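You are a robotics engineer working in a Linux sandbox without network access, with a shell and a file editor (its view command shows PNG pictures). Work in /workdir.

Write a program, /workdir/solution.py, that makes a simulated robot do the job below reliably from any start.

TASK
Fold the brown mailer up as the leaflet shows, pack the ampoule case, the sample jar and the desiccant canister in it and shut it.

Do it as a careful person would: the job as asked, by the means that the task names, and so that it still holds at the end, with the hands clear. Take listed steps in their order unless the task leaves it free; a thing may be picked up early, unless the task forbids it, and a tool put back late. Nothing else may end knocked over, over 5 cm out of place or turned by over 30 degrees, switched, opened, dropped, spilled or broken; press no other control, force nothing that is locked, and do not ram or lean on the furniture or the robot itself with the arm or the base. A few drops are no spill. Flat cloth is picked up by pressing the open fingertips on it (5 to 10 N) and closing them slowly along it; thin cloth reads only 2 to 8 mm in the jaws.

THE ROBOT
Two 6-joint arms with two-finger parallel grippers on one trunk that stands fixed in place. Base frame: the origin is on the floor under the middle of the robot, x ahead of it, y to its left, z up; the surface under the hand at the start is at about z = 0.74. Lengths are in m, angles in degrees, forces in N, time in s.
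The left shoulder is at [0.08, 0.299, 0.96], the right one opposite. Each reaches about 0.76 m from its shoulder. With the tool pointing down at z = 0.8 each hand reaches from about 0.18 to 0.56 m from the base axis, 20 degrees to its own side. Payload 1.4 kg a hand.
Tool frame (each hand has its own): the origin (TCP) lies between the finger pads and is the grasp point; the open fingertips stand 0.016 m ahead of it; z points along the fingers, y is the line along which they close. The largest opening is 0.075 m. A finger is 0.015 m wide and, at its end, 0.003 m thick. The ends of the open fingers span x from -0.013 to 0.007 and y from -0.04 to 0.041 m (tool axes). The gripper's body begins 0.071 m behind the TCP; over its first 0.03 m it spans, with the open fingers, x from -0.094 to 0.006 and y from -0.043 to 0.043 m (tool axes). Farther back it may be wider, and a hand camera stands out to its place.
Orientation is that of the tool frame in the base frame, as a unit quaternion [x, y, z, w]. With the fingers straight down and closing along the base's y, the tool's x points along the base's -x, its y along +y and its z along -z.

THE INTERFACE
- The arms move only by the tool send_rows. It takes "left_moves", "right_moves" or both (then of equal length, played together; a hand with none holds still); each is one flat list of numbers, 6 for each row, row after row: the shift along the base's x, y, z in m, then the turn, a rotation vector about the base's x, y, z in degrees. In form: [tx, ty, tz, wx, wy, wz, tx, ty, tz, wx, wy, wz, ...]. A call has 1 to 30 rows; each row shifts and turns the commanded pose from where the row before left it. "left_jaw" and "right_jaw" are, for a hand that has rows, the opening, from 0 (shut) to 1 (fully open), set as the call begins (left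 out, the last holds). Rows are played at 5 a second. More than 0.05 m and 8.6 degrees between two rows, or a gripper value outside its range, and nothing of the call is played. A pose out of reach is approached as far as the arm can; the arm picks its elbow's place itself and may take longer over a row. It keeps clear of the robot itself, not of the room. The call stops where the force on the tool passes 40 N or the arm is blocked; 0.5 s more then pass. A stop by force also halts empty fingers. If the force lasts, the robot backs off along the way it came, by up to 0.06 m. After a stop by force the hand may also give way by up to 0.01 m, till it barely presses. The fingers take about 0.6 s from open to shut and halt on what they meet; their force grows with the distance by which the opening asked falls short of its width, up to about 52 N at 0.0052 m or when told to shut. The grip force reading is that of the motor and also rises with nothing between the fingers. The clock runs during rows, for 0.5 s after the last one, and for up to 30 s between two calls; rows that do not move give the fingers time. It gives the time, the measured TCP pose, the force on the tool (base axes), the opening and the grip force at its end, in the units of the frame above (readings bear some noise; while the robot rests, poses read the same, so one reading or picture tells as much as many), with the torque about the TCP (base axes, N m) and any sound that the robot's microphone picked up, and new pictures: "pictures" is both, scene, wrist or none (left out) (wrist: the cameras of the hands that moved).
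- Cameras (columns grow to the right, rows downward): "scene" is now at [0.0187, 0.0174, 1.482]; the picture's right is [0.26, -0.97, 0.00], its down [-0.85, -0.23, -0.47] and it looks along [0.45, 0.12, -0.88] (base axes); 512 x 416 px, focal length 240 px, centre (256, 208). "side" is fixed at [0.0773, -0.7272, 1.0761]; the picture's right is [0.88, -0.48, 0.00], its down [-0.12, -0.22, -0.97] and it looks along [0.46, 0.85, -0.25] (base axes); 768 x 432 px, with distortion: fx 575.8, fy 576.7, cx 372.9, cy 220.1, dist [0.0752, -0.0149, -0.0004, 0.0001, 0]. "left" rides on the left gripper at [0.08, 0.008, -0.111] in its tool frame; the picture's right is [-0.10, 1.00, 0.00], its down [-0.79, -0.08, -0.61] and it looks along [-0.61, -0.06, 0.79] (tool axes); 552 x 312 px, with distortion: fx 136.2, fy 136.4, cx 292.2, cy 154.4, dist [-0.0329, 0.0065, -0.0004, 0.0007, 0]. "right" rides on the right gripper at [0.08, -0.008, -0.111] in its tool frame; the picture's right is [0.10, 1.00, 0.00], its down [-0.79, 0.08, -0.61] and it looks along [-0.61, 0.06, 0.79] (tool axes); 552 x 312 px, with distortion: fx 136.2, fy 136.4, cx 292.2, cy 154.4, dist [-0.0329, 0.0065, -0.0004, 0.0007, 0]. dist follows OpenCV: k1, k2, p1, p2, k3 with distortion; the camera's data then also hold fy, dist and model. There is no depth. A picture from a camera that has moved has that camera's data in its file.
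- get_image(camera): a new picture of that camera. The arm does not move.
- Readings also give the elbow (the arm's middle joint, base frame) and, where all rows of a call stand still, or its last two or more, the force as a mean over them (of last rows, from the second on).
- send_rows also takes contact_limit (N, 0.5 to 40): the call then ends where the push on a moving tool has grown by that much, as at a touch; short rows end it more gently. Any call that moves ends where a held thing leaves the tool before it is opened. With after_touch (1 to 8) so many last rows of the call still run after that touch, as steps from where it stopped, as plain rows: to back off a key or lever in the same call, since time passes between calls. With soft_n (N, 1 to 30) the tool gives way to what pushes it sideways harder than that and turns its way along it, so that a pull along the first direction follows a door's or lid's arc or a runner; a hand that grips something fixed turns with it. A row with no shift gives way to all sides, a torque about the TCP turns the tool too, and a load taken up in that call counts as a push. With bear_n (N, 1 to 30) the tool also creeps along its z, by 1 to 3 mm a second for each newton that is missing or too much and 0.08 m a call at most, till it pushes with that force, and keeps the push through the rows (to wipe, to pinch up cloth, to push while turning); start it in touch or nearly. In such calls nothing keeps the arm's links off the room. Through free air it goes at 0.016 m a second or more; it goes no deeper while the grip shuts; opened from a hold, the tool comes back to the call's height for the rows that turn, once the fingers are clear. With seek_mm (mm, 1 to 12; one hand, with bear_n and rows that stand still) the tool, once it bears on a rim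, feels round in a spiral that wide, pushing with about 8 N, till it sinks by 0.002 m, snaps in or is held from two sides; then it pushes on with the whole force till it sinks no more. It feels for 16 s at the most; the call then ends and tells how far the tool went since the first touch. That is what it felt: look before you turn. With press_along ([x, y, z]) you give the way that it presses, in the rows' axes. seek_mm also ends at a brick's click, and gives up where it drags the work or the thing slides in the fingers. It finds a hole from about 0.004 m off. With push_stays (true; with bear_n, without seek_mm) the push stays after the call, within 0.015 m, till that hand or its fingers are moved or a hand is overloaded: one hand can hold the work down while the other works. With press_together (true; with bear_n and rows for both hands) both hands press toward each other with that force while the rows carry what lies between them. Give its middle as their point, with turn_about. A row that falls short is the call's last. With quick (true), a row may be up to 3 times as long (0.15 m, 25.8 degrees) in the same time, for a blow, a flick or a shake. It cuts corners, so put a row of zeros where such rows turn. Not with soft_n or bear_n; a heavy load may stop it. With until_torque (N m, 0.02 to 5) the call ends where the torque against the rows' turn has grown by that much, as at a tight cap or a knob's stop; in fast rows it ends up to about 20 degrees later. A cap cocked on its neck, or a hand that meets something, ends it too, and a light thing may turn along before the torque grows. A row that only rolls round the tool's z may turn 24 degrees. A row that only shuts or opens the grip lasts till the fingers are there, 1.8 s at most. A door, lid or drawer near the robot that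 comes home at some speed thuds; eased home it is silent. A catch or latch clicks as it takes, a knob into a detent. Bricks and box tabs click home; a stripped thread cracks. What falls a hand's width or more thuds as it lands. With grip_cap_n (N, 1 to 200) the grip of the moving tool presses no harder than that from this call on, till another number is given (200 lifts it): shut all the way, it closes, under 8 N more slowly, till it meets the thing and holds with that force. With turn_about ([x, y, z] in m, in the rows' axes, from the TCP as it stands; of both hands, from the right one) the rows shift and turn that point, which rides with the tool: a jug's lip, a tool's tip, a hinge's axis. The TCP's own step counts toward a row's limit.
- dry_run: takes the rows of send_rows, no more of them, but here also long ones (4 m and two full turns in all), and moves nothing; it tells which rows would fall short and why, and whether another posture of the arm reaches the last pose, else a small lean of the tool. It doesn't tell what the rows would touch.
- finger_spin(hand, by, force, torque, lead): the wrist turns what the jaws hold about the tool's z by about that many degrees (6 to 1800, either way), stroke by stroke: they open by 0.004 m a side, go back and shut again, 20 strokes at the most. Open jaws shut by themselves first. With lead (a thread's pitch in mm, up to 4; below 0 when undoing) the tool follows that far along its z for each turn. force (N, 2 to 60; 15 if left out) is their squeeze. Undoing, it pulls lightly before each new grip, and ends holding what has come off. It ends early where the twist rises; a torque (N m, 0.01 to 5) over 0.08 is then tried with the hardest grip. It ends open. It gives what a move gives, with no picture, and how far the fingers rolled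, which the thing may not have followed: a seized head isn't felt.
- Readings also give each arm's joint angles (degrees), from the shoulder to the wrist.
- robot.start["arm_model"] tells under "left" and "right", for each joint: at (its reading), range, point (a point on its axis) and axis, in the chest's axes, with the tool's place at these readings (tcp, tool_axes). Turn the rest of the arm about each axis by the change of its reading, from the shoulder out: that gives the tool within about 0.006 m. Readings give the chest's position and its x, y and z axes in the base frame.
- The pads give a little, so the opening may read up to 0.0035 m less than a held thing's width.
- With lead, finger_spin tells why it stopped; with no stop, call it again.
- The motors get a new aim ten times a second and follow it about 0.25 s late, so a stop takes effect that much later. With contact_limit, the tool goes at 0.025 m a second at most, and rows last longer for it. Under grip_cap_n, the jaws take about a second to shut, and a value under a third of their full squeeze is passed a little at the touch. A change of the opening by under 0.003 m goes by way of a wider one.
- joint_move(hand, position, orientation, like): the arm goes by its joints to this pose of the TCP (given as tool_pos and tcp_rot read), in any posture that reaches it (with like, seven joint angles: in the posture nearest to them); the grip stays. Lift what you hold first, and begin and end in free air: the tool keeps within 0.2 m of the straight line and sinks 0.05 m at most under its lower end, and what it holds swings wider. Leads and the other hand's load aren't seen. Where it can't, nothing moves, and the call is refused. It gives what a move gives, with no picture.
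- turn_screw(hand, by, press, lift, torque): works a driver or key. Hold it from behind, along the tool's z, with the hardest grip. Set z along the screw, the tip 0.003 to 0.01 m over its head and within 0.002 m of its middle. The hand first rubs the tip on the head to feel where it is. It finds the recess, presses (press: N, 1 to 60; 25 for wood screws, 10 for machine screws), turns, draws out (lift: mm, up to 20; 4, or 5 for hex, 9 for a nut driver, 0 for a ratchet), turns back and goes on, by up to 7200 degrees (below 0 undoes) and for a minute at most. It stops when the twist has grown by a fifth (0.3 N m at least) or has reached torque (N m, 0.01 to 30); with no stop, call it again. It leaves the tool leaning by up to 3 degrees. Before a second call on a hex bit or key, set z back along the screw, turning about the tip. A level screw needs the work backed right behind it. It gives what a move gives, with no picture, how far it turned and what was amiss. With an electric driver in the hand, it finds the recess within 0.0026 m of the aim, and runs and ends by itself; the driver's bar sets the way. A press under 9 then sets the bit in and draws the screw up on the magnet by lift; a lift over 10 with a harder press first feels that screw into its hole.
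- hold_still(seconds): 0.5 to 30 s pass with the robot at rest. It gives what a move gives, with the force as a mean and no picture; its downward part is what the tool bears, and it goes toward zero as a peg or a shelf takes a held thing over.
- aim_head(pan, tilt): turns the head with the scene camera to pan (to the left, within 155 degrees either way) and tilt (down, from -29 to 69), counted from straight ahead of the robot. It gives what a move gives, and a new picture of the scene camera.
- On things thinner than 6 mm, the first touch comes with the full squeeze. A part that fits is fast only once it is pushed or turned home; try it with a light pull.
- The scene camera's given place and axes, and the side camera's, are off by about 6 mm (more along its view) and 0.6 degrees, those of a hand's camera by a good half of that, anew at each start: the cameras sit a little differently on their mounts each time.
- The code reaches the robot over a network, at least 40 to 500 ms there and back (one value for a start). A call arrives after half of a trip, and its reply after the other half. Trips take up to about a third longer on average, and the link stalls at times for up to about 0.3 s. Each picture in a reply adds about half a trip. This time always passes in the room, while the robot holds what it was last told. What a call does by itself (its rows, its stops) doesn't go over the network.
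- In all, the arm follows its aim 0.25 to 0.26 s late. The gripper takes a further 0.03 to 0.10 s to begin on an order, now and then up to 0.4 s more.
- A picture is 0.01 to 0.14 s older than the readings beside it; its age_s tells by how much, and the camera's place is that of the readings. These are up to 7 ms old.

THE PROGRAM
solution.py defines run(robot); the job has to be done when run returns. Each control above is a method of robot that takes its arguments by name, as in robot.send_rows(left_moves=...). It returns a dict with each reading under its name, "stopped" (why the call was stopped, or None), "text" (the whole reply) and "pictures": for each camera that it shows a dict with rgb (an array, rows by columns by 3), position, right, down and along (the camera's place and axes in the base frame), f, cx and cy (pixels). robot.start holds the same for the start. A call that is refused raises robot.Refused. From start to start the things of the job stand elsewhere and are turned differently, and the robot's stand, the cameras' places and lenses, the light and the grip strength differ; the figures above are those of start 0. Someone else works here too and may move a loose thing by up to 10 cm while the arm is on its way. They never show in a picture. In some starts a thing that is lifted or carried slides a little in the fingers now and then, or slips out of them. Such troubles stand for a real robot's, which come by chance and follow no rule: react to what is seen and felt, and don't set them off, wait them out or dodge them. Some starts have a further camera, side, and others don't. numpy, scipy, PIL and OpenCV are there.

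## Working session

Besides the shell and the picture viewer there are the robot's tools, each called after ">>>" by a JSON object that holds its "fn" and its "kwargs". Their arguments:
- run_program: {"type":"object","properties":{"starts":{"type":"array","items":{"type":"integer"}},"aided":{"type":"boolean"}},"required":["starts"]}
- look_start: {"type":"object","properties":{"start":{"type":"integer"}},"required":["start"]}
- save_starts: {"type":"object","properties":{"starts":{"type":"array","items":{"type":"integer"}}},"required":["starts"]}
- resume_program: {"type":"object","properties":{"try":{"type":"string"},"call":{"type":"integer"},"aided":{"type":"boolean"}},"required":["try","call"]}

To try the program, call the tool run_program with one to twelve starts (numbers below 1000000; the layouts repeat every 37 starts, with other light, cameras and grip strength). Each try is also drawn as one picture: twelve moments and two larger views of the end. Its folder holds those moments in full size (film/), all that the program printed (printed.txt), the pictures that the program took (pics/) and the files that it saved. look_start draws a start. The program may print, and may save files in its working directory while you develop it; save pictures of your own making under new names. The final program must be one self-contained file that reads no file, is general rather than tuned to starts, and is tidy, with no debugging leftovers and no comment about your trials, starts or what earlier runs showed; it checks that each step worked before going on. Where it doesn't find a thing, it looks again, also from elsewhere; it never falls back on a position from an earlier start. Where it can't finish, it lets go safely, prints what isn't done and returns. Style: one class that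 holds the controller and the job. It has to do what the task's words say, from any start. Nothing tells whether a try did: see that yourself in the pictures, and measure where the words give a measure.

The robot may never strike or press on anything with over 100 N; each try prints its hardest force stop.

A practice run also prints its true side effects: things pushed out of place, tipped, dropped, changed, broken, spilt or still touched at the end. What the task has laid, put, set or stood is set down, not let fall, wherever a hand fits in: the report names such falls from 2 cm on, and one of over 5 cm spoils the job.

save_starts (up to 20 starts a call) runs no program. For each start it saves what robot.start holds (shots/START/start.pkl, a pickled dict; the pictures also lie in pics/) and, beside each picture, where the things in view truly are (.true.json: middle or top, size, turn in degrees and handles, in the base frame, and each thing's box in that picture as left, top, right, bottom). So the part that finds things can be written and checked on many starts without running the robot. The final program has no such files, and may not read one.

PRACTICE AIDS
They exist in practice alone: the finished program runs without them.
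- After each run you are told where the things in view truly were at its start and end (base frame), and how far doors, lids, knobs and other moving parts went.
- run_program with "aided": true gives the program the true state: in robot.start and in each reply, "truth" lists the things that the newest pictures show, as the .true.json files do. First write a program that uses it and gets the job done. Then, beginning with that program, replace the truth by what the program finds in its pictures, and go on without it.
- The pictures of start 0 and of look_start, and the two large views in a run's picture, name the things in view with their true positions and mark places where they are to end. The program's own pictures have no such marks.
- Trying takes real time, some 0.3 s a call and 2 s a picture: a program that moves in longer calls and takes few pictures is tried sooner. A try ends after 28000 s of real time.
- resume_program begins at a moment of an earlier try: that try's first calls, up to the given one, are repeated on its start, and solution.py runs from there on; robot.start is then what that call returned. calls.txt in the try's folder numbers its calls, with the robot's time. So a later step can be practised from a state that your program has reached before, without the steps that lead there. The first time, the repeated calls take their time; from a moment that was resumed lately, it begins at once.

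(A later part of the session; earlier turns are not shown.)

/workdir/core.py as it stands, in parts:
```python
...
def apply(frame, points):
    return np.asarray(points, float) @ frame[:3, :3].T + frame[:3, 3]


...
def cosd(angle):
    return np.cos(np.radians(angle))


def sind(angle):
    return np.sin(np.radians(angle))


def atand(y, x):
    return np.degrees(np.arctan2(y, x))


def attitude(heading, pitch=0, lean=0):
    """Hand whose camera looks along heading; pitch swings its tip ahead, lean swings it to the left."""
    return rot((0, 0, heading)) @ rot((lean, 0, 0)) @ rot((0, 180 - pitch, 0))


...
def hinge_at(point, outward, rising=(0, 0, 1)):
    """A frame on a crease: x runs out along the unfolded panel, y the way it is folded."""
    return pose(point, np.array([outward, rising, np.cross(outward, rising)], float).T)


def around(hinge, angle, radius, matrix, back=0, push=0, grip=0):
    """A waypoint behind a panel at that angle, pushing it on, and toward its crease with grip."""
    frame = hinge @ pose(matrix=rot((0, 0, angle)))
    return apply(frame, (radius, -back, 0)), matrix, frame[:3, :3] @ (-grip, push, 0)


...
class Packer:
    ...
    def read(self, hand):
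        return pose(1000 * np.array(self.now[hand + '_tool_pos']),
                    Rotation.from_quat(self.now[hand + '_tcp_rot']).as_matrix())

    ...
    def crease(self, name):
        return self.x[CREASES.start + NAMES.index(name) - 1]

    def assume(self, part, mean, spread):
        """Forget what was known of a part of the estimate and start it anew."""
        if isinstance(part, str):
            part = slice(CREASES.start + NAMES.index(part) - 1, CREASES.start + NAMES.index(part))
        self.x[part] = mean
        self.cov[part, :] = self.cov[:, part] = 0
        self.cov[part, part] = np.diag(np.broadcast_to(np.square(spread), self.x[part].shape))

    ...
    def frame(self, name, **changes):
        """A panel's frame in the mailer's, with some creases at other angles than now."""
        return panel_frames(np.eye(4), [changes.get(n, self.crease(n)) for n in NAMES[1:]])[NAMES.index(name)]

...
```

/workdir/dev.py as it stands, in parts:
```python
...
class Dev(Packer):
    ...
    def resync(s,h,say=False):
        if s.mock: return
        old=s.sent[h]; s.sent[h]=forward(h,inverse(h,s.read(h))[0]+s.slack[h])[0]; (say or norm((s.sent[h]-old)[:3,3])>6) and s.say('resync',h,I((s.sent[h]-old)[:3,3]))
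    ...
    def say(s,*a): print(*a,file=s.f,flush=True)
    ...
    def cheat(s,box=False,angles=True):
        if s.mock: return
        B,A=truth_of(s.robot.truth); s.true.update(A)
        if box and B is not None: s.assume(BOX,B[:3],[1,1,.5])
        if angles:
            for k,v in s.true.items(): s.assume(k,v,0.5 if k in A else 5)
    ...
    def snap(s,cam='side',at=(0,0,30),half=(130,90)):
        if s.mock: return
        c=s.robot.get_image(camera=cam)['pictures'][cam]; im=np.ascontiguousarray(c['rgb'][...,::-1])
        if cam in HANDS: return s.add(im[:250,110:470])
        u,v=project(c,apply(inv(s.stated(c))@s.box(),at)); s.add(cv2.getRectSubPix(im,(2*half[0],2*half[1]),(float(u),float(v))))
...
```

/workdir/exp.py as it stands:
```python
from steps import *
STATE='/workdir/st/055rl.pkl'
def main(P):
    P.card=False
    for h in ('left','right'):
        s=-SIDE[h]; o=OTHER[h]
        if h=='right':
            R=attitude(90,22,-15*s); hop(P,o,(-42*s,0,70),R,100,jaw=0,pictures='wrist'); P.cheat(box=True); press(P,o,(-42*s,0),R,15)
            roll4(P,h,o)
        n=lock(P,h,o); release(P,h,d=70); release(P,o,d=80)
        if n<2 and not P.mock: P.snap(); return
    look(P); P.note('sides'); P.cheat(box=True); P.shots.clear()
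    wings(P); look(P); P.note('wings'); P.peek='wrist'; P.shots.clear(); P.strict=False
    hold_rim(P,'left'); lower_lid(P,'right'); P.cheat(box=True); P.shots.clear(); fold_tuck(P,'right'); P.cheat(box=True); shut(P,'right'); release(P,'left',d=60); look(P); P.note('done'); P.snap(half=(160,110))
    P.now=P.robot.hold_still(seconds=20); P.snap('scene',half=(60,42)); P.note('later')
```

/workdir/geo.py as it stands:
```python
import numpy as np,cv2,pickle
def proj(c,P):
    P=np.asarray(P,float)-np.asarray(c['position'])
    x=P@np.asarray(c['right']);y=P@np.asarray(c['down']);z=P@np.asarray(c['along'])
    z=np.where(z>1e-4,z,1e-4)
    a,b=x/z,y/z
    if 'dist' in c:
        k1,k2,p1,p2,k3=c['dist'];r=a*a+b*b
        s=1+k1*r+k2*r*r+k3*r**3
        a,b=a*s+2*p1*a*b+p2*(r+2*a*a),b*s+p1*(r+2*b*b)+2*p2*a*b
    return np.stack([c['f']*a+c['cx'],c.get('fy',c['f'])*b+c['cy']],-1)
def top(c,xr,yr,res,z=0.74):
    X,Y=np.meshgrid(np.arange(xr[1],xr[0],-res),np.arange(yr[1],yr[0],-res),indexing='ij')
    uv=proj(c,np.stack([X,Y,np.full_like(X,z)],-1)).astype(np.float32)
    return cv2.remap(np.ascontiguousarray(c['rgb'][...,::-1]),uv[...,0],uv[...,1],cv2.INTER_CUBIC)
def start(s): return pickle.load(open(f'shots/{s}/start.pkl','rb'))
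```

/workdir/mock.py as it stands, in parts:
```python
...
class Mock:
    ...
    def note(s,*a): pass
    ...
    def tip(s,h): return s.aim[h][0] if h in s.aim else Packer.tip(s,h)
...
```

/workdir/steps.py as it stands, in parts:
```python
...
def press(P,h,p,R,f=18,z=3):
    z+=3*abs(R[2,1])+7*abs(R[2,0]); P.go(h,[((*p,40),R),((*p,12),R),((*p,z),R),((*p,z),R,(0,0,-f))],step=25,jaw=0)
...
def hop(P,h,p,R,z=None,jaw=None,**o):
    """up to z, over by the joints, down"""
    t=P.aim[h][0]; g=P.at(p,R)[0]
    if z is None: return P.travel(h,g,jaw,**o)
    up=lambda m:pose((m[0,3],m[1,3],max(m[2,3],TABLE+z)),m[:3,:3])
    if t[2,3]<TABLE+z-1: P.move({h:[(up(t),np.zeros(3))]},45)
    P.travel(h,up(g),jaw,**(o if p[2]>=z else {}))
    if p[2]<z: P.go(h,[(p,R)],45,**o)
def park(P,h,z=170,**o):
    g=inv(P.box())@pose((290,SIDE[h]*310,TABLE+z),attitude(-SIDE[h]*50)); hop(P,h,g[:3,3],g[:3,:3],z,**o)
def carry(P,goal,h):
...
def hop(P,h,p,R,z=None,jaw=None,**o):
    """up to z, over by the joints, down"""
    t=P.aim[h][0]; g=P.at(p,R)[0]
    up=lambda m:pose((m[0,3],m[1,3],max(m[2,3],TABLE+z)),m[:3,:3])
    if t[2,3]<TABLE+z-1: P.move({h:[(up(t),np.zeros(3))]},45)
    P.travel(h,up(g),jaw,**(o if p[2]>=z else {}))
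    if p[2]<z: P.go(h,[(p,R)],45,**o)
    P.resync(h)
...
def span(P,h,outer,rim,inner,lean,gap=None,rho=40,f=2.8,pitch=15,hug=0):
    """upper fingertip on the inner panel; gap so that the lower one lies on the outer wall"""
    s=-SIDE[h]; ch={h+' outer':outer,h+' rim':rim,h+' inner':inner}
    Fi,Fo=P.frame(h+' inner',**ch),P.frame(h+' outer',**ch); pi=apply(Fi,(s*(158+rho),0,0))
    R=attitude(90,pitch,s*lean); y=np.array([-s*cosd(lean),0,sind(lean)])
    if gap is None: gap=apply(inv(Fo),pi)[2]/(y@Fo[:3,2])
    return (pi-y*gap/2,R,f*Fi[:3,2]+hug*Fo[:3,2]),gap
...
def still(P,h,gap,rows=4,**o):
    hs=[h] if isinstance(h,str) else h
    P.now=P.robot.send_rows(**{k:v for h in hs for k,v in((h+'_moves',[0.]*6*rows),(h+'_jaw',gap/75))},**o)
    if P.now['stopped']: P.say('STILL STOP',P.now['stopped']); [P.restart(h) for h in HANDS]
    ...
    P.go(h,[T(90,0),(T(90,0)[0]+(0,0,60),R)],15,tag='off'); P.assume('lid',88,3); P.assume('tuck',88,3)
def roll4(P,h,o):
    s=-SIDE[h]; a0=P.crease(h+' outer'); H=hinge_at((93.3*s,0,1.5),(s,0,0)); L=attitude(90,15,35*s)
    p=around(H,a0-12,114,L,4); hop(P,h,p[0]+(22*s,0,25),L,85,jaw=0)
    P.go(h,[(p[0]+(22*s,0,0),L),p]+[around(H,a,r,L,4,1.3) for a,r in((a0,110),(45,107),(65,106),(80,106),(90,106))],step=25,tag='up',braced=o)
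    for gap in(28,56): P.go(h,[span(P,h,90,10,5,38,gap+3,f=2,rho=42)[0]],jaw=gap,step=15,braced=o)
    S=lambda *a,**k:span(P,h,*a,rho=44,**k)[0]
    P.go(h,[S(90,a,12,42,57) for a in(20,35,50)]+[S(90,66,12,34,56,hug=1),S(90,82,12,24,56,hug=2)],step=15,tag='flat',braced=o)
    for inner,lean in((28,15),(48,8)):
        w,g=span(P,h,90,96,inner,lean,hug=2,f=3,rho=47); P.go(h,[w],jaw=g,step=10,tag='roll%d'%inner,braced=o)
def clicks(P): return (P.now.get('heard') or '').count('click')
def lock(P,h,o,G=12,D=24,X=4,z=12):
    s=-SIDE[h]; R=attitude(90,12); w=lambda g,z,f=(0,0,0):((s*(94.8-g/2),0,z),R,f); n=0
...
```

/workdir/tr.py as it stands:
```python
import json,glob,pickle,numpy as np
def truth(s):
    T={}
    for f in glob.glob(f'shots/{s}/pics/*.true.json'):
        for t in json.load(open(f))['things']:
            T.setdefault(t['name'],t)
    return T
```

>>> {"fn": "resume_program", "kwargs": {"try": "055_start36", "call": 157, "aided": true}}

```text
start 36: the program ran to its end; ended at 539 s after 96 calls; force stops 0; side effects: none; picture: runs/058_start36/film.png
truly, at the start (base frame, m): brown mailer middle [0.416, 0.098, 0.741], turned -179.0 degrees; ampoule case middle [0.468, -0.249, 0.749], turned -117.0 degrees; brown mailer inside top [0.416, 0.094, 0.743], turned -179.0 degrees; sample jar middle [0.409, 0.336, 0.752], turned 157.0 degrees; desiccant canister middle [0.53, 0.244, 0.748], turned 15.0 degrees; brown mailer right lid wing middle [0.314, -0.068, 0.741], turned to 0.0 degrees (shut 90.0, open 0.0); brown mailer lid middle [0.417, -0.067, 0.741], turned to -0.0 degrees (shut 90.0, open 0.0); brown mailer tuck flap middle [0.418, -0.144, 0.741], turned to -0.0 degrees (shut 90.0, open 0.0); brown mailer right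 back ear middle [0.303, 0.015, 0.741], turned to 0.0 degrees (shut 90.0, open 0.0); brown mailer back wall middle [0.416, 0.015, 0.741], turned to -0.0 degrees (shut 90.0, open 0.0); brown mailer right front ear middle [0.301, 0.178, 0.741], turned to -0.0 degrees (shut 90.0, open 0.0); brown mailer right outer wall middle [0.293, 0.097, 0.741], turned to -0.0 degrees (shut 90.0, open 0.0); brown mailer right wall top middle [0.261, 0.096, 0.741], turned to -0.0 degrees (shut 90.0, open 0.0); brown mailer right inner wall middle [0.229, 0.096, 0.741], turned to -0.0 degrees (shut 90.0, open 0.0); brown mailer left lid wing middle [0.52, -0.066, 0.741], turned to 0.0 degrees (shut 90.0, open 0.0); brown mailer front wall middle [0.415, 0.18, 0.741], turned to 0.0 degrees (shut 90.0, open 0.0)
truly, at the end (base frame, m): brown mailer middle [0.416, 0.069, 0.741], turned -89.0 degrees; ampoule case middle [0.468, -0.244, 0.749], turned -116.0 degrees; sample jar middle [0.406, 0.341, 0.752], turned 157.0 degrees; desiccant canister middle [0.419, 0.311, 0.748], turned -123.0 degrees; brown mailer right lid wing middle [0.424, -0.009, 0.818], turned to 99.4 degrees (shut 90.0, open 0.0); brown mailer right wall top middle [0.418, -0.021, 0.8], turned to 82.4 degrees (shut 90.0, open 0.0); brown mailer left lid wing middle [0.421, 0.148, 0.818], turned to 99.9 degrees (shut 90.0, open 0.0); brown mailer left wall top middle [0.415, 0.16, 0.8], turned to 82.3 degrees (shut 90.0, open 0.0); brown mailer right outer wall middle [0.418, -0.024, 0.771], turned to 89.5 degrees (shut 90.0, open 0.0); brown mailer right inner wall middle [0.418, -0.017, 0.772], turned to 96.9 degrees (shut 90.0, open 0.0); brown mailer left outer wall middle [0.415, 0.163, 0.771], turned to 89.5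 degrees (shut 90.0, open 0.0); brown mailer left inner wall middle [0.415, 0.156, 0.772], turned to 96.9 degrees (shut 90.0, open 0.0); brown mailer tuck flap middle [0.371, 0.068, 0.863], turned to 48.9 degrees (shut 90.0, open 0.0); brown mailer lid middle [0.436, 0.07, 0.833], turned to 55.3 degrees (shut 90.0, open 0.0); brown mailer front wall middle [0.363, 0.068, 0.77], turned to 90.4 degrees (shut 90.0, open 0.0); brown mailer back wall middle [0.473, 0.07, 0.771], turned to 84.4 degrees (shut 90.0, open 0.0)
truly, parts that move: brown mailer right lid wing turns from 90 (shut) to 0 (open) degrees: 0 at the start, 0 to 172 on the way, 99.4 at the end; brown mailer lid turns from 90 (shut) to 0 (open) degrees: -0 at the start, -47.7 to 90 on the way, 55.3 at the end; brown mailer tuck flap turns from 90 (shut) to 0 (open) degrees: -0 at the start, -1 to 99.7 on the way, 48.9 at the end; brown mailer right back ear turns from 90 (shut) to 0 (open) degrees: 0 at the start, 0 to 92 on the way, 89.5 at the end; brown mailer back wall turns from 90 (shut) to 0 (open) degrees: -0 at the start, -0 to 90.5 on the way, 84.4 at the end; brown mailer right front ear turns from 90 (shut) to 0 (open) degrees: -0 at the start, -0 to 91.3 on the way, 89.5 at the end; brown mailer right outer wall turns from 90 (shut) to 0 (open) degrees: -0 at the start, -0 to 90.5 on the way, 89.5 at the end; brown mailer right wall top turns from 90 (shut) to 0 (open) degrees: -0 at the start, -0 to 99.2 on the way, 82.4 at the end
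```

```bash
cd /workdir; grep -n -E "heard|open [0-9]" v/last.txt | cut -c1-120; sed -n '/wings/,$p' v/last.txt | cut -c1-260 | head -60
```

```text
3:160 drag L -88,3,6 e 2,3,2 F -5,0,-17 g9.3 Linn=98 Lrim=82  heard: click, click
6:162 open 2 Linn=97
13:179 drag R 91,3,3 e 1,3,-1 F 5,0,-17 g9.1 Rinn=98 Rrim=82  heard: click, click
16:181 open 2 Rinn=97
212 wings 
216 hold L -89,-13,60 e 1,-3,-4 F 0,-1,-27 back=90 
219 behind R 57,166,118 e -1,-1,-1 F 1,-1,0  
220 lid40 R 60,-20,157 e 2,-1,-5 F 1,-2,0 lid=40 tuck=0 
222 lid88 R 59,-69,67 e 1,1,-3 F 2,-1,0 tuck=1 ?back 
224 off R 108,-3,181 e 0,-2,-2 F 1,-1,1 lid=50 
226 in R 28,-51,143 e 0,-2,-1 F -1,1,-1 g50.5 M=414,78,-94/0 
228 fold R 27,59,167 e -1,-2,6 F -1,2,-1 g2.0 back=83 Lbe=91 Lfe=91 lid=-8 tuck=100 M=415,78,-93/0 
230 back R 26,7,175 e -2,-2,1 F 0,1,-1 g2.0 lid=21 tuck=52 
232 off R 29,-44,186 e 1,-2,-2 F 0,1,0 g49.5 lid=20 
resync right 6,6,6
235 88 R 24,-13,125 e 9,-16,-13 F -2,3,-3 g43.5 back=84 lid=47 tuck=80 
237 112 R 23,-33,104 e 8,-23,-11 F -2,4,-3 g30.9 lid=67 tuck=69 
239 enter R 24,-43,73 e 9,-19,-16 F -3,5,-4 g30.8 lid=85 tuck=64 
242 open R 24,-45,80 e 9,-12,-11 F -2,2,-3 g49.9 lid=79 tuck=57 
244 press R 20,-52,61 e 5,-9,-1 F -4,4,-16 g49.9 lid=90 tuck=43 
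246 off R 23,-48,116 e 8,-5,-7 F -3,2,-2 g49.9 lid=64 tuck=47 M=415,77,-93/0 
resync right -7,-8,-3
  see right 319 248 418,69,-89
  see left 280 147 417,69,-89
  see scene 389 332 417,69,-89
250 done lid=55 Rwin=99 tuck=49 M=416,69,-89/0
253 later 
```

View /workdir/v/last.png

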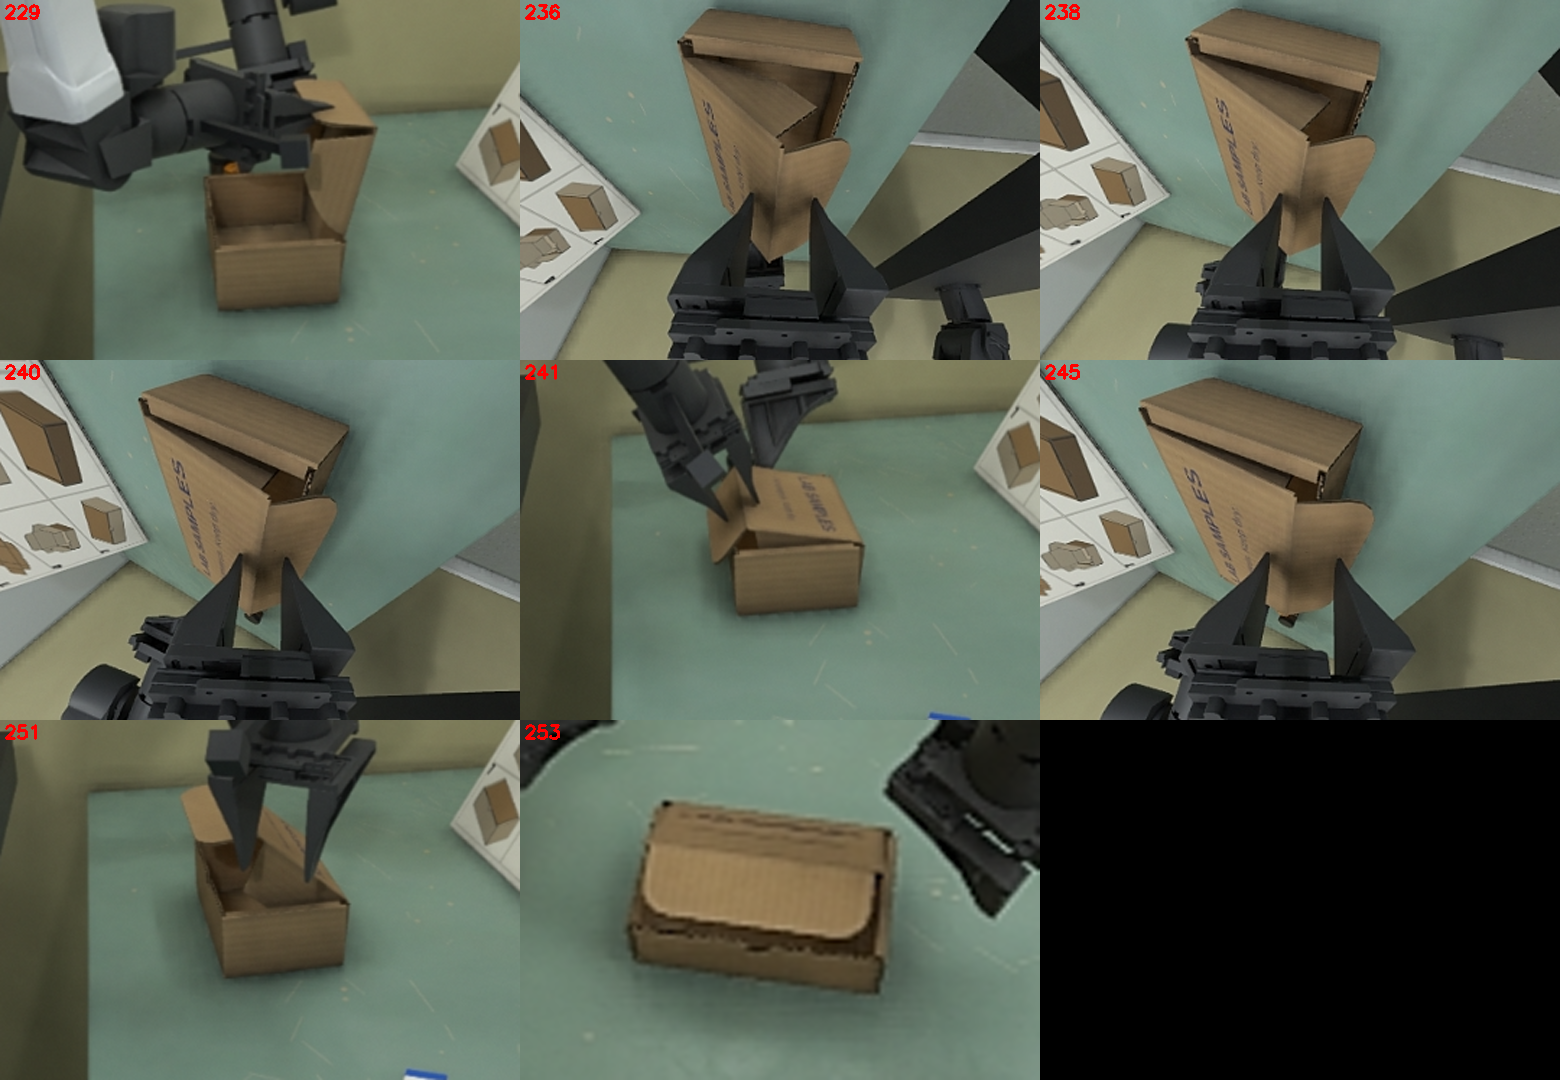

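```bash
cd /workdir
python - <<'E'
s=open('steps.py').read()
s=s.replace("    if p[2]<z: P.go(h,[(p,R)],45,**o)\n    P.resync(h)\n","    if p[2]<z: P.go(h,[(p,R)],45,**o)\n")
s+='''
def shut(P,h,d=35,u=10):
    s=-SIDE[h]; o=OTHER[h]; a=P.crease('lid'); t=P.crease('tuck'); A=lambda lean:rot((lean,0,0))@attitude(90+90*s,32)
    def V(lid,tuck,lean,gap,extra=None,down=0):
        F=P.frame('tuck',lid=lid,tuck=tuck); p=apply(F,(u*s,216.8+d,0)); L=P.frame('lid',lid=lid); n=apply(L,(u*s,112.2,1.5))-p; n/=norm(n)
        f=0 if extra is None else 177*np.clip((tuck-50)/50,0,1)/d/(n@F[:3,2])+extra
        return p+rot((lean,0,0))[:,1]*gap/2,A(lean),f*n+down*L[:3,2]
    def felt(gap):
        T=inv(P.box())@P.tip(h); y=T[:3,1]*np.sign(T[1,1]); p=(T[:3,3]-y*gap/2-apply(P.frame('lid'),(0,112.2,1.5)))[1:]
        tk=np.degrees(np.arccos(np.clip((p@p-104.6**2-d*d)/(2*104.6*d),-1,1)))+atand(1.5,d)
        return round(atand(-p[0],p[1])-atand(d*sind(tk),104.6+d*cosd(tk))),round(tk)
    p,R,_=V(a,t,8,56); hop(P,h,p+(0,0,14),R,175,jaw=56); P.go(h,[(p+(0,0,12),R)],tag='over')
    P.go(h,[V(a,t,8,56),V(a+3,70,8,56,0.5),V(a+6,88,8,56,0.5)],8,tag='88',braced=o); P.say(felt(56))
    P.go(h,[V(a+9,100,8,56,0.5),V(38,112,8,56,1)],8,tag='112',braced=o); P.say(felt(56)); P.snap(h)
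    P.go(h,[V(40,112,8,44,1)],6,jaw=44,tag='44',braced=o); still(P,h,0,7,grip_cap_n=8); g=P.gap(h) if not P.mock else 40; P.note('grip',g,felt(g)); P.snap(h)
    P.go(h,[V(45,114,12,g),V(55,114,22,g,down=1),V(68,114,34,g,down=2)],8,tag='enter',braced=o); P.say(felt(g)); P.snap(h); P.snap(half=(160,110))
    T=lambda lid,lean,gap,f,r=104.6-d:(apply(P.frame('lid',lid=lid),(u*s,112.2+r,0))-rot((lean,0,0))[:,1]*gap/2,A(lean),f*P.frame('lid',lid=lid)[:3,2])
    P.go(h,[T(70,28,g+6,3)],8,jaw=g+6,grip_cap_n=200,tag='loose',braced=o)
    P.go(h,[T(74,16,g+6,3.5),T(80,6,g+6,4)],8,tag='80',braced=o); P.snap(h)
    P.go(h,[T(90,-3,g+6,5),T(90,-3,g+6,10)],6,tag='press',braced=o,rest=20); P.snap(h)
    P.go(h,[T(90,-3,g+6,0),(T(90,-3,g+6,0)[0]+(0,0,60),A(0))],15,tag='off'); P.assume('lid',88,3); P.assume('tuck',88,3)
'''
open('steps.py','w').write(s)
E
python mock.py 36 | tail -8
```

```text
time 182
```

>>> {"fn": "resume_program", "kwargs": {"try": "055_start36", "call": 157, "aided": true}}

```text
start 36: the program ran to its end; ended at 378 s after 22 calls; force stops 1, the hardest at 40 N; side effects: sample box is still touched; sample box right inner is still touched; picture: runs/059_start36/film.png
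truly, at the start (base frame, m): brown mailer middle [0.416, 0.098, 0.741], turned -179.0 degrees; ampoule case middle [0.468, -0.249, 0.749], turned -117.0 degrees; brown mailer inside top [0.416, 0.094, 0.743], turned -179.0 degrees; sample jar middle [0.409, 0.336, 0.752], turned 157.0 degrees; desiccant canister middle [0.53, 0.244, 0.748], turned 15.0 degrees; brown mailer right lid wing middle [0.314, -0.068, 0.741], turned to 0.0 degrees (shut 90.0, open 0.0); brown mailer lid middle [0.417, -0.067, 0.741], turned to -0.0 degrees (shut 90.0, open 0.0); brown mailer tuck flap middle [0.418, -0.144, 0.741], turned to -0.0 degrees (shut 90.0, open 0.0); brown mailer right back ear middle [0.303, 0.015, 0.741], turned to 0.0 degrees (shut 90.0, open 0.0); brown mailer back wall middle [0.416, 0.015, 0.741], turned to -0.0 degrees (shut 90.0, open 0.0); brown mailer right front ear middle [0.301, 0.178, 0.741], turned to -0.0 degrees (shut 90.0, open 0.0); brown mailer right outer wall middle [0.293, 0.097, 0.741], turned to -0.0 degrees (shut 90.0, open 0.0); brown mailer right wall top middle [0.261, 0.096, 0.741], turned to -0.0 degrees (shut 90.0, open 0.0); brown mailer right inner wall middle [0.229, 0.096, 0.741], turned to -0.0 degrees (shut 90.0, open 0.0); brown mailer left lid wing middle [0.52, -0.066, 0.741], turned to 0.0 degrees (shut 90.0, open 0.0); brown mailer front wall middle [0.415, 0.18, 0.741], turned to 0.0 degrees (shut 90.0, open 0.0)
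truly, at the end (base frame, m): brown mailer middle [0.411, 0.079, 0.741], turned -98.0 degrees; ampoule case middle [0.468, -0.244, 0.749], turned -116.0 degrees; brown mailer inside top [0.415, 0.079, 0.743], turned -98.0 degrees; sample jar middle [0.406, 0.341, 0.752], turned 157.0 degrees; desiccant canister middle [0.419, 0.311, 0.748], turned -123.0 degrees; brown mailer right wall top middle [0.397, -0.019, 0.803], turned to 2.2 degrees (shut 90.0, open 0.0); brown mailer right inner wall middle [0.397, -0.02, 0.835], turned to 1.6 degrees (shut 90.0, open 0.0); brown mailer right outer wall middle [0.398, -0.016, 0.771], turned to 84.2 degrees (shut 90.0, open 0.0); brown mailer left inner wall middle [0.424, 0.165, 0.772], turned to 96.4 degrees (shut 90.0, open 0.0); brown mailer right front ear middle [0.369, -0.006, 0.769], turned to 89.1 degrees (shut 90.0, open 0.0); brown mailer right back ear middle [0.43, -0.01, 0.769], turned to 99.0 degrees (shut 90.0, open 0.0); brown mailer left outer wall middle [0.425, 0.172, 0.771], turned to 89.6 degrees (shut 90.0, open 0.0); brown mailer left wall top middle [0.424, 0.169, 0.8], turned to 82.8 degrees (shut 90.0, open 0.0); brown mailer front wall middle [0.358, 0.087, 0.77], turned to 90.0 degrees (shut 90.0, open 0.0); brown mailer back wall middle [0.465, 0.072, 0.771], turned to 89.4 degrees (shut 90.0, open 0.0); brown mailer right lid wing middle [0.489, -0.036, 0.836], turned to -0.0 degrees (shut 90.0, open 0.0)
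truly, parts that move: brown mailer right lid wing turns from 90 (shut) to 0 (open) degrees: 0 at the start, 0 to 0 on the way, -0 at the end; brown mailer lid turns from 90 (shut) to 0 (open) degrees: -0 at the start, -46.2 to -0 on the way, -46.2 at the end; brown mailer tuck flap turns from 90 (shut) to 0 (open) degrees: -0 at the start, -0 to -0 on the way, -0 at the end; brown mailer right back ear turns from 90 (shut) to 0 (open) degrees: 0 at the start, 0 to 109.7 on the way, 99 at the end; brown mailer back wall turns from 90 (shut) to 0 (open) degrees: -0 at the start, -0 to 89.7 on the way, 89.4 at the end; brown mailer right front ear turns from 90 (shut) to 0 (open) degrees: -0 at the start, -0 to 108.2 on the way, 89.1 at the end; brown mailer right outer wall turns from 90 (shut) to 0 (open) degrees: -0 at the start, -0 to 91.1 on the way, 84.2 at the end; brown mailer right wall top turns from 90 (shut) to 0 (open) degrees: -0 at the start, -0 to 11.9 on the way, 2.2 at the end
```

```bash
cd /workdir; grep -n -E "heard|open [0-9]" v/last.txt | cut -c1-120; sed -n '/wings/,$p' v/last.txt | cut -c1-260 | head -60
```

```text
3:160 drag L -88,4,6 e 2,4,2 F -5,0,-17 g9.0 Linn=98 Lrim=83  heard: click, click
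6:162 open 2 Linn=96
```

View /workdir/v/last.png

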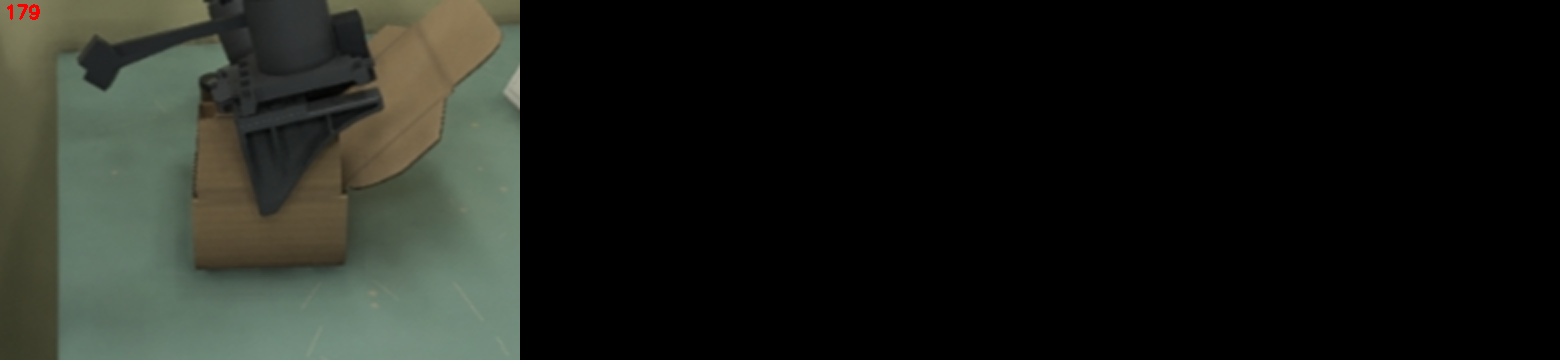

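```bash
cd /workdir; cut -c1-230 v/last.txt | head -30; grep -E "resync|RESYNC" runs/05[4-8]_start36/out.txt
```

```text
158 deep L -77,2,11 e 5,2,1 F -1,0,-3 g36.0 Linn=54 
159 squeeze 8.8 [-87.4   1.9  10.7] [-1.2, -2.4, 19.9] Linn=109 Lrim=71
160 drag L -88,4,6 e 2,4,2 F -5,0,-17 g9.0 Linn=98 Lrim=83  heard: click, click
[-2.2, -4.9, 19.4] 10.9
161 ease L -87,2,4 e 3,2,-3 F -1,-1,1 g9.0  
162 open 2 Linn=96
171 up R 92,1,109 e -5,1,1 F 0,0,1 Rfe=89 Rinn=5 Rout=88 Rrim=6 
174 flat R 66,-1,79 e -2,-1,31 F -12,6,-17 g56.0 back=89 Rbe=109 Rfe=108 Rinn=0 Rout=91 Rrim=12 
175 roll28 R 67,-1,74 e -4,-1,46 F -12,8,-23 g50.0 Rbe=110 Rrim=9 
176 roll48 R 72,-1,70 e -4,-1,51 F -10,8,-25 g36.9  
178 deep R 83,0,48 e 1,0,38 F 0,0,0 g36.3 Rbe=99 Rfe=89 Rinn=2 Rout=84 Rrim=2 stopped in row 3 (right hand): the force on the tool passed its limit at 40 N (the readings are from after the stop); the commanded pose is now the me
SETBACK stopped in row 3 (right hand): the force on the tool passed its limit at 40 N (t
runs/054_start36/out.txt:resync right -3,-5,-1
runs/055_start36/out.txt:resync right -3,-6,-1
runs/057_start36/out.txt:RESYNC left 124,45,-28
runs/057_start36/out.txt:RESYNC right 51,67,109
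runs/058_start36/out.txt:resync left 3,5,0
runs/058_start36/out.txt:resync right 6,6,6
runs/058_start36/out.txt:resync right -7,-8,-3
```

```bash
cd /workdir; python - <<'E'
import pickle
L=pickle.load(open('runs/057_start36/log.pkl','rb'))
for n,k,r in L:
    if 'out of reach' in r.get('text',''): print(r['text'][:700]); print(list(r.keys()))
E
python - <<'E'
s=open('/workdir/steps.py').read()
s+='''
def roll4(P,h,o):
    s=-SIDE[h]; a0=P.crease(h+' outer'); H=hinge_at((93.3*s,0,1.5),(s,0,0)); L=attitude(90,15,35*s)
    p=around(H,a0-12,112,L,4); hop(P,h,p[0]+(24*s,0,25),L,85,jaw=0)
    P.go(h,[(p[0]+(24*s,0,0),L),p]+[around(H,a,r,L,4,1.3) for a,r in((a0,108),(45,104),(65,101),(80,98),(88,96))],step=25,tag='up',braced=o)
    for gap in(19,38,56): P.go(h,[span(P,h,88,4,2,38,gap+6*(gap<50),f=1.5,rho=32)[0]],jaw=gap,step=15,braced=o)
    S=lambda *a,**k:span(P,h,*a,**k)[0]
    P.go(h,[S(90,a,12,42,57,rho=r) for a,r in((20,36),(35,39),(50,42))]+[S(90,66,12,34,56,hug=1,rho=43),S(90,82,12,24,56,hug=2,rho=44)],step=15,tag='flat',braced=o)
    for inner,lean in((28,15),(48,8)):
        w,g=span(P,h,90,96,inner,lean,hug=2,f=3,rho=47); P.go(h,[w],jaw=g,step=10,tag='roll%d'%inner,braced=o)
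'''
open('/workdir/steps.py','w').write(s)
s=open('/workdir/exp.py').read()
s=s.replace("P.cheat(box=True); press(","P.cheat(box=True); P.resync(h,1); P.resync(o,1); press(")
open('/workdir/exp.py','w').write(s)
E
python mock.py 36 | tail -8
```

```text
time: 481.6
left_tool_pos: [0.5207, 0.2193, 0.7729]
left_tcp_rot: [0.22, 0.773, -0.569, 0.176]
left_force: [-3.3, -6.6, 10.7]
left_wrist_torque: [1.12, 0.6, 0.29]
left_finger_gap: 0.0
left_finger_force: 42.4
left_joint angles: [-8.3, 85.5, 0.0, 33.7, 82.3, 18.3, -55.7]
left_elbow: [0.3405, 0.3402, 0.982]
right_tool_pos: [0.375, 0.04, 0.9121]
right_tcp_rot: [-0.614, 0.367, -0.287, 0.637]
right_force: [0.4, 0.8, 1.9]
right_wrist_torque: [0.04, 0.0, -0.01]
right_finger_gap: 0.0001
right_finger_force: 43.3
right_joint angles: [61.3, 38.3, 0.0, 141.1, -87.9, 116.4, -82.8]
right_elbow: [0.1456, -0.1357, 1.1682]
right hand out of reach, approached as far as the arm can: row 7 (row 7: joint 4 at its
['stopped', 'text', 'time', 'left_tool_pos', 'left_tcp_rot', 'left_force', 'left_wrist_torque', 'left_finger_gap', 'left_finger_force', 'left_joint angles', 'left_elbow', 'right_tool_pos', 'right_tcp_rot', 'right_force', 'right_wrist_torque', 'right_finger_gap', 'right_finger_force', 'right_joint angles', 'right_elbow', 'right hand out of reach, approached as far as the arm can', "left joints allow a turn about the tool's z of", "right joints allow a turn about the tool's z of", 'chest position', 'chest axes', 'head pan, tilt', 'stops so far', 'truth', 'pictures']
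time 183
```

>>> {"fn": "resume_program", "kwargs": {"try": "055_start36", "call": 157, "aided": true}}

```text
start 36: the program ran to its end; ended at 540 s after 101 calls; force stops 0; side effects: none; picture: runs/060_start36/film.png
truly, at the start (base frame, m): brown mailer middle [0.416, 0.098, 0.741], turned -179.0 degrees; ampoule case middle [0.468, -0.249, 0.749], turned -117.0 degrees; brown mailer inside top [0.416, 0.094, 0.743], turned -179.0 degrees; sample jar middle [0.409, 0.336, 0.752], turned 157.0 degrees; desiccant canister middle [0.53, 0.244, 0.748], turned 15.0 degrees; brown mailer right lid wing middle [0.314, -0.068, 0.741], turned to 0.0 degrees (shut 90.0, open 0.0); brown mailer lid middle [0.417, -0.067, 0.741], turned to -0.0 degrees (shut 90.0, open 0.0); brown mailer tuck flap middle [0.418, -0.144, 0.741], turned to -0.0 degrees (shut 90.0, open 0.0); brown mailer right back ear middle [0.303, 0.015, 0.741], turned to 0.0 degrees (shut 90.0, open 0.0); brown mailer back wall middle [0.416, 0.015, 0.741], turned to -0.0 degrees (shut 90.0, open 0.0); brown mailer right front ear middle [0.301, 0.178, 0.741], turned to -0.0 degrees (shut 90.0, open 0.0); brown mailer right outer wall middle [0.293, 0.097, 0.741], turned to -0.0 degrees (shut 90.0, open 0.0); brown mailer right wall top middle [0.261, 0.096, 0.741], turned to -0.0 degrees (shut 90.0, open 0.0); brown mailer right inner wall middle [0.229, 0.096, 0.741], turned to -0.0 degrees (shut 90.0, open 0.0); brown mailer left lid wing middle [0.52, -0.066, 0.741], turned to 0.0 degrees (shut 90.0, open 0.0); brown mailer front wall middle [0.415, 0.18, 0.741], turned to 0.0 degrees (shut 90.0, open 0.0)
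truly, at the end (base frame, m): brown mailer middle [0.408, 0.076, 0.741], turned -93.0 degrees; ampoule case middle [0.468, -0.244, 0.749], turned -116.0 degrees; sample jar middle [0.406, 0.341, 0.752], turned 157.0 degrees; desiccant canister middle [0.419, 0.311, 0.748], turned -123.0 degrees; brown mailer right wall top middle [0.403, -0.014, 0.8], turned to 83.4 degrees (shut 90.0, open 0.0); brown mailer left wall top middle [0.413, 0.166, 0.8], turned to 82.0 degrees (shut 90.0, open 0.0); brown mailer right outer wall middle [0.403, -0.017, 0.771], turned to 89.5 degrees (shut 90.0, open 0.0); brown mailer right inner wall middle [0.403, -0.01, 0.772], turned to 95.8 degrees (shut 90.0, open 0.0); brown mailer left outer wall middle [0.413, 0.169, 0.771], turned to 89.6 degrees (shut 90.0, open 0.0); brown mailer left inner wall middle [0.413, 0.162, 0.772], turned to 97.2 degrees (shut 90.0, open 0.0); brown mailer lid middle [0.412, 0.076, 0.797], turned to 95.0 degrees (shut 90.0, open 0.0); brown mailer tuck flap middle [0.359, 0.079, 0.769], turned to 84.2 degrees (shut 90.0, open 0.0); brown mailer front wall middle [0.354, 0.079, 0.77], turned to 90.2 degrees (shut 90.0, open 0.0); brown mailer back wall middle [0.463, 0.073, 0.771], turned to 87.5 degrees (shut 90.0, open 0.0); hose plug middle [0.44, -0.405, 0.747], turned -180.0 degrees; leaflet middle [0.792, 0.08, 0.873], turned -90.0 degrees
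truly, parts that move: brown mailer right lid wing turns from 90 (shut) to 0 (open) degrees: 0 at the start, 0 to 172 on the way, 100.4 at the end; brown mailer lid turns from 90 (shut) to 0 (open) degrees: -0 at the start, -47.6 to 95 on the way, 95 at the end; brown mailer tuck flap turns from 90 (shut) to 0 (open) degrees: -0 at the start, -1.4 to 116.2 on the way, 84.2 at the end; brown mailer right back ear turns from 90 (shut) to 0 (open) degrees: 0 at the start, 0 to 90.5 on the way, 89.6 at the end; brown mailer back wall turns from 90 (shut) to 0 (open) degrees: -0 at the start, -0 to 90.2 on the way, 87.5 at the end; brown mailer right front ear turns from 90 (shut) to 0 (open) degrees: -0 at the start, -0 to 90 on the way, 89.5 at the end; brown mailer right outer wall turns from 90 (shut) to 0 (open) degrees: -0 at the start, -0 to 90.5 on the way, 89.5 at the end; brown mailer right wall top turns from 90 (shut) to 0 (open) degrees: -0 at the start, -0 to 99.4 on the way, 83.4 at the end
```

```bash
cd /workdir; sed -n '6,20p' v/last.txt | cut -c1-140; sed -n '/wings/,$p' v/last.txt | cut -c1-260 | head -60
```

```text
162 open 2 Linn=98
resync right 0,-2,0
resync left -2,-2,1
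171 up R 93,0,100 e -7,0,2 F 2,-1,3 Lrim=82 Rbe=89 Rfe=89 Rinn=5 Rout=88 Rrim=6 M=411,80,-98/0 
175 flat R 69,-1,43 e 1,-1,-4 F -1,0,0 g56.3 Rbe=90 Rfe=90 Rinn=11 Rout=90 Rrim=89 
176 roll28 R 70,0,27 e -1,0,0 F -1,0,-3 g50.1 Rinn=26 Rrim=99 
177 roll48 R 76,0,22 e -1,0,3 F -2,1,-5 g40.4 Rinn=42 
178 deep R 78,3,17 e -4,3,7 F -1,1,-6 g35.7 Rinn=50 
179 squeeze 8.8 [90.   1.  15.7] [-1.2, -1.3, 21.8] Rinn=111 Rrim=69
180 drag R 91,1,3 e 1,1,-1 F 5,0,-17 g9.1 Rinn=97 Rrim=84  heard: click, click
[0.5, 4.2, 17.3] 10.1
181 ease R 89,1,5 e -1,1,1 F -1,1,-2 g9.1  
182 open 2 Rinn=96 Rrim=83
  see right 357 178 413,78,-98
  see left 331 188 413,79,-98
213 wings 
217 hold L -91,-13,59 e -1,-3,-5 F 0,-1,-28 back=90 
220 behind R 51,163,125 e -7,-1,1 F 3,-1,1  
221 lid40 R 54,-19,159 e -4,1,-3 F 4,-2,2 lid=39 tuck=0 M=401,78,-97/0 
223 lid88 R 53,-70,67 e -5,1,-3 F 5,-1,4 tuck=1 ?back 
225 off R 102,2,184 e -6,2,1 F 4,-1,2 Lwin=99 lid=50 
227 in R 23,-50,143 e -5,-2,-2 F 0,1,0 g50.1  
229 fold R 21,60,169 e -7,-1,8 F 1,0,0 g2.1 back=83 lid=-8 tuck=99 M=403,78,-96/1 
231 back R 19,9,178 e -9,0,4 F 1,0,0 g2.1 lid=21 tuck=52 M=403,77,-96/1 
233 off R 20,-43,185 e -8,-1,-4 F 0,1,0 g50.1 lid=20 M=403,77,-96/0 
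235 over R 3,33,195 e -7,0,2 F 0,1,-1 g55.7 lid=17 
236 88 R 5,21,145 e -5,1,-8 F 0,3,-3 g56.2 back=84 lid=30 tuck=96 
(20, 99)
237 112 R 7,13,121 e -3,2,-4 F -1,5,-4 g56.4 back=83 lid=43 Rwin=100 tuck=116 
(33, 118)
239 44 R 8,8,115 e -2,4,-7 F 1,4,-2 g44.2 lid=47 M=407,77,-94/0 
240 grip 37.3 (35, 126) lid=46 M=408,77,-93/0
242 enter R 8,-23,82 e -2,-3,-3 F -1,1,-3 g29.2 back=87 lid=74 
(64, 110)
245 loose R 7,-25,75 e -3,-5,-6 F -1,0,-3 g43.3 lid=77 tuck=98 ?back 
246 80 R 6,-29,72 e -4,-2,-7 F 2,-2,-1 g43.3 lid=86 tuck=93 
248 press R 5,-33,62 e -5,-3,-8 F 3,-2,-5 g43.0 back=88 lid=95 tuck=84 
250 off R 5,-28,124 e -5,1,-6 F 1,0,1 g43.0  
  see right 364 278 411,74,-94
  see left 295 173 410,75,-93
  see scene 387 350 409,75,-93
254 done M=408,76,-93/0
]),'o',s.where(OTHER[hs[0]])] if hs else []),s.tr(),*s.sounds())
                                                                                                                                                          ~~~~^^
  File "/workdir/dev.py", line 54, in tr
    B,A=truth_of(s.robot.truth); s.true.update(A)
        ~~~~~~~~^^^^^^^^^^^^^^^
  File "/workdir/dev.py", line 16, in truth_of
    if w[1]=='ear' and w[0] not in A and B is not None:
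       ~^^^
IndexError: list index out of range
```

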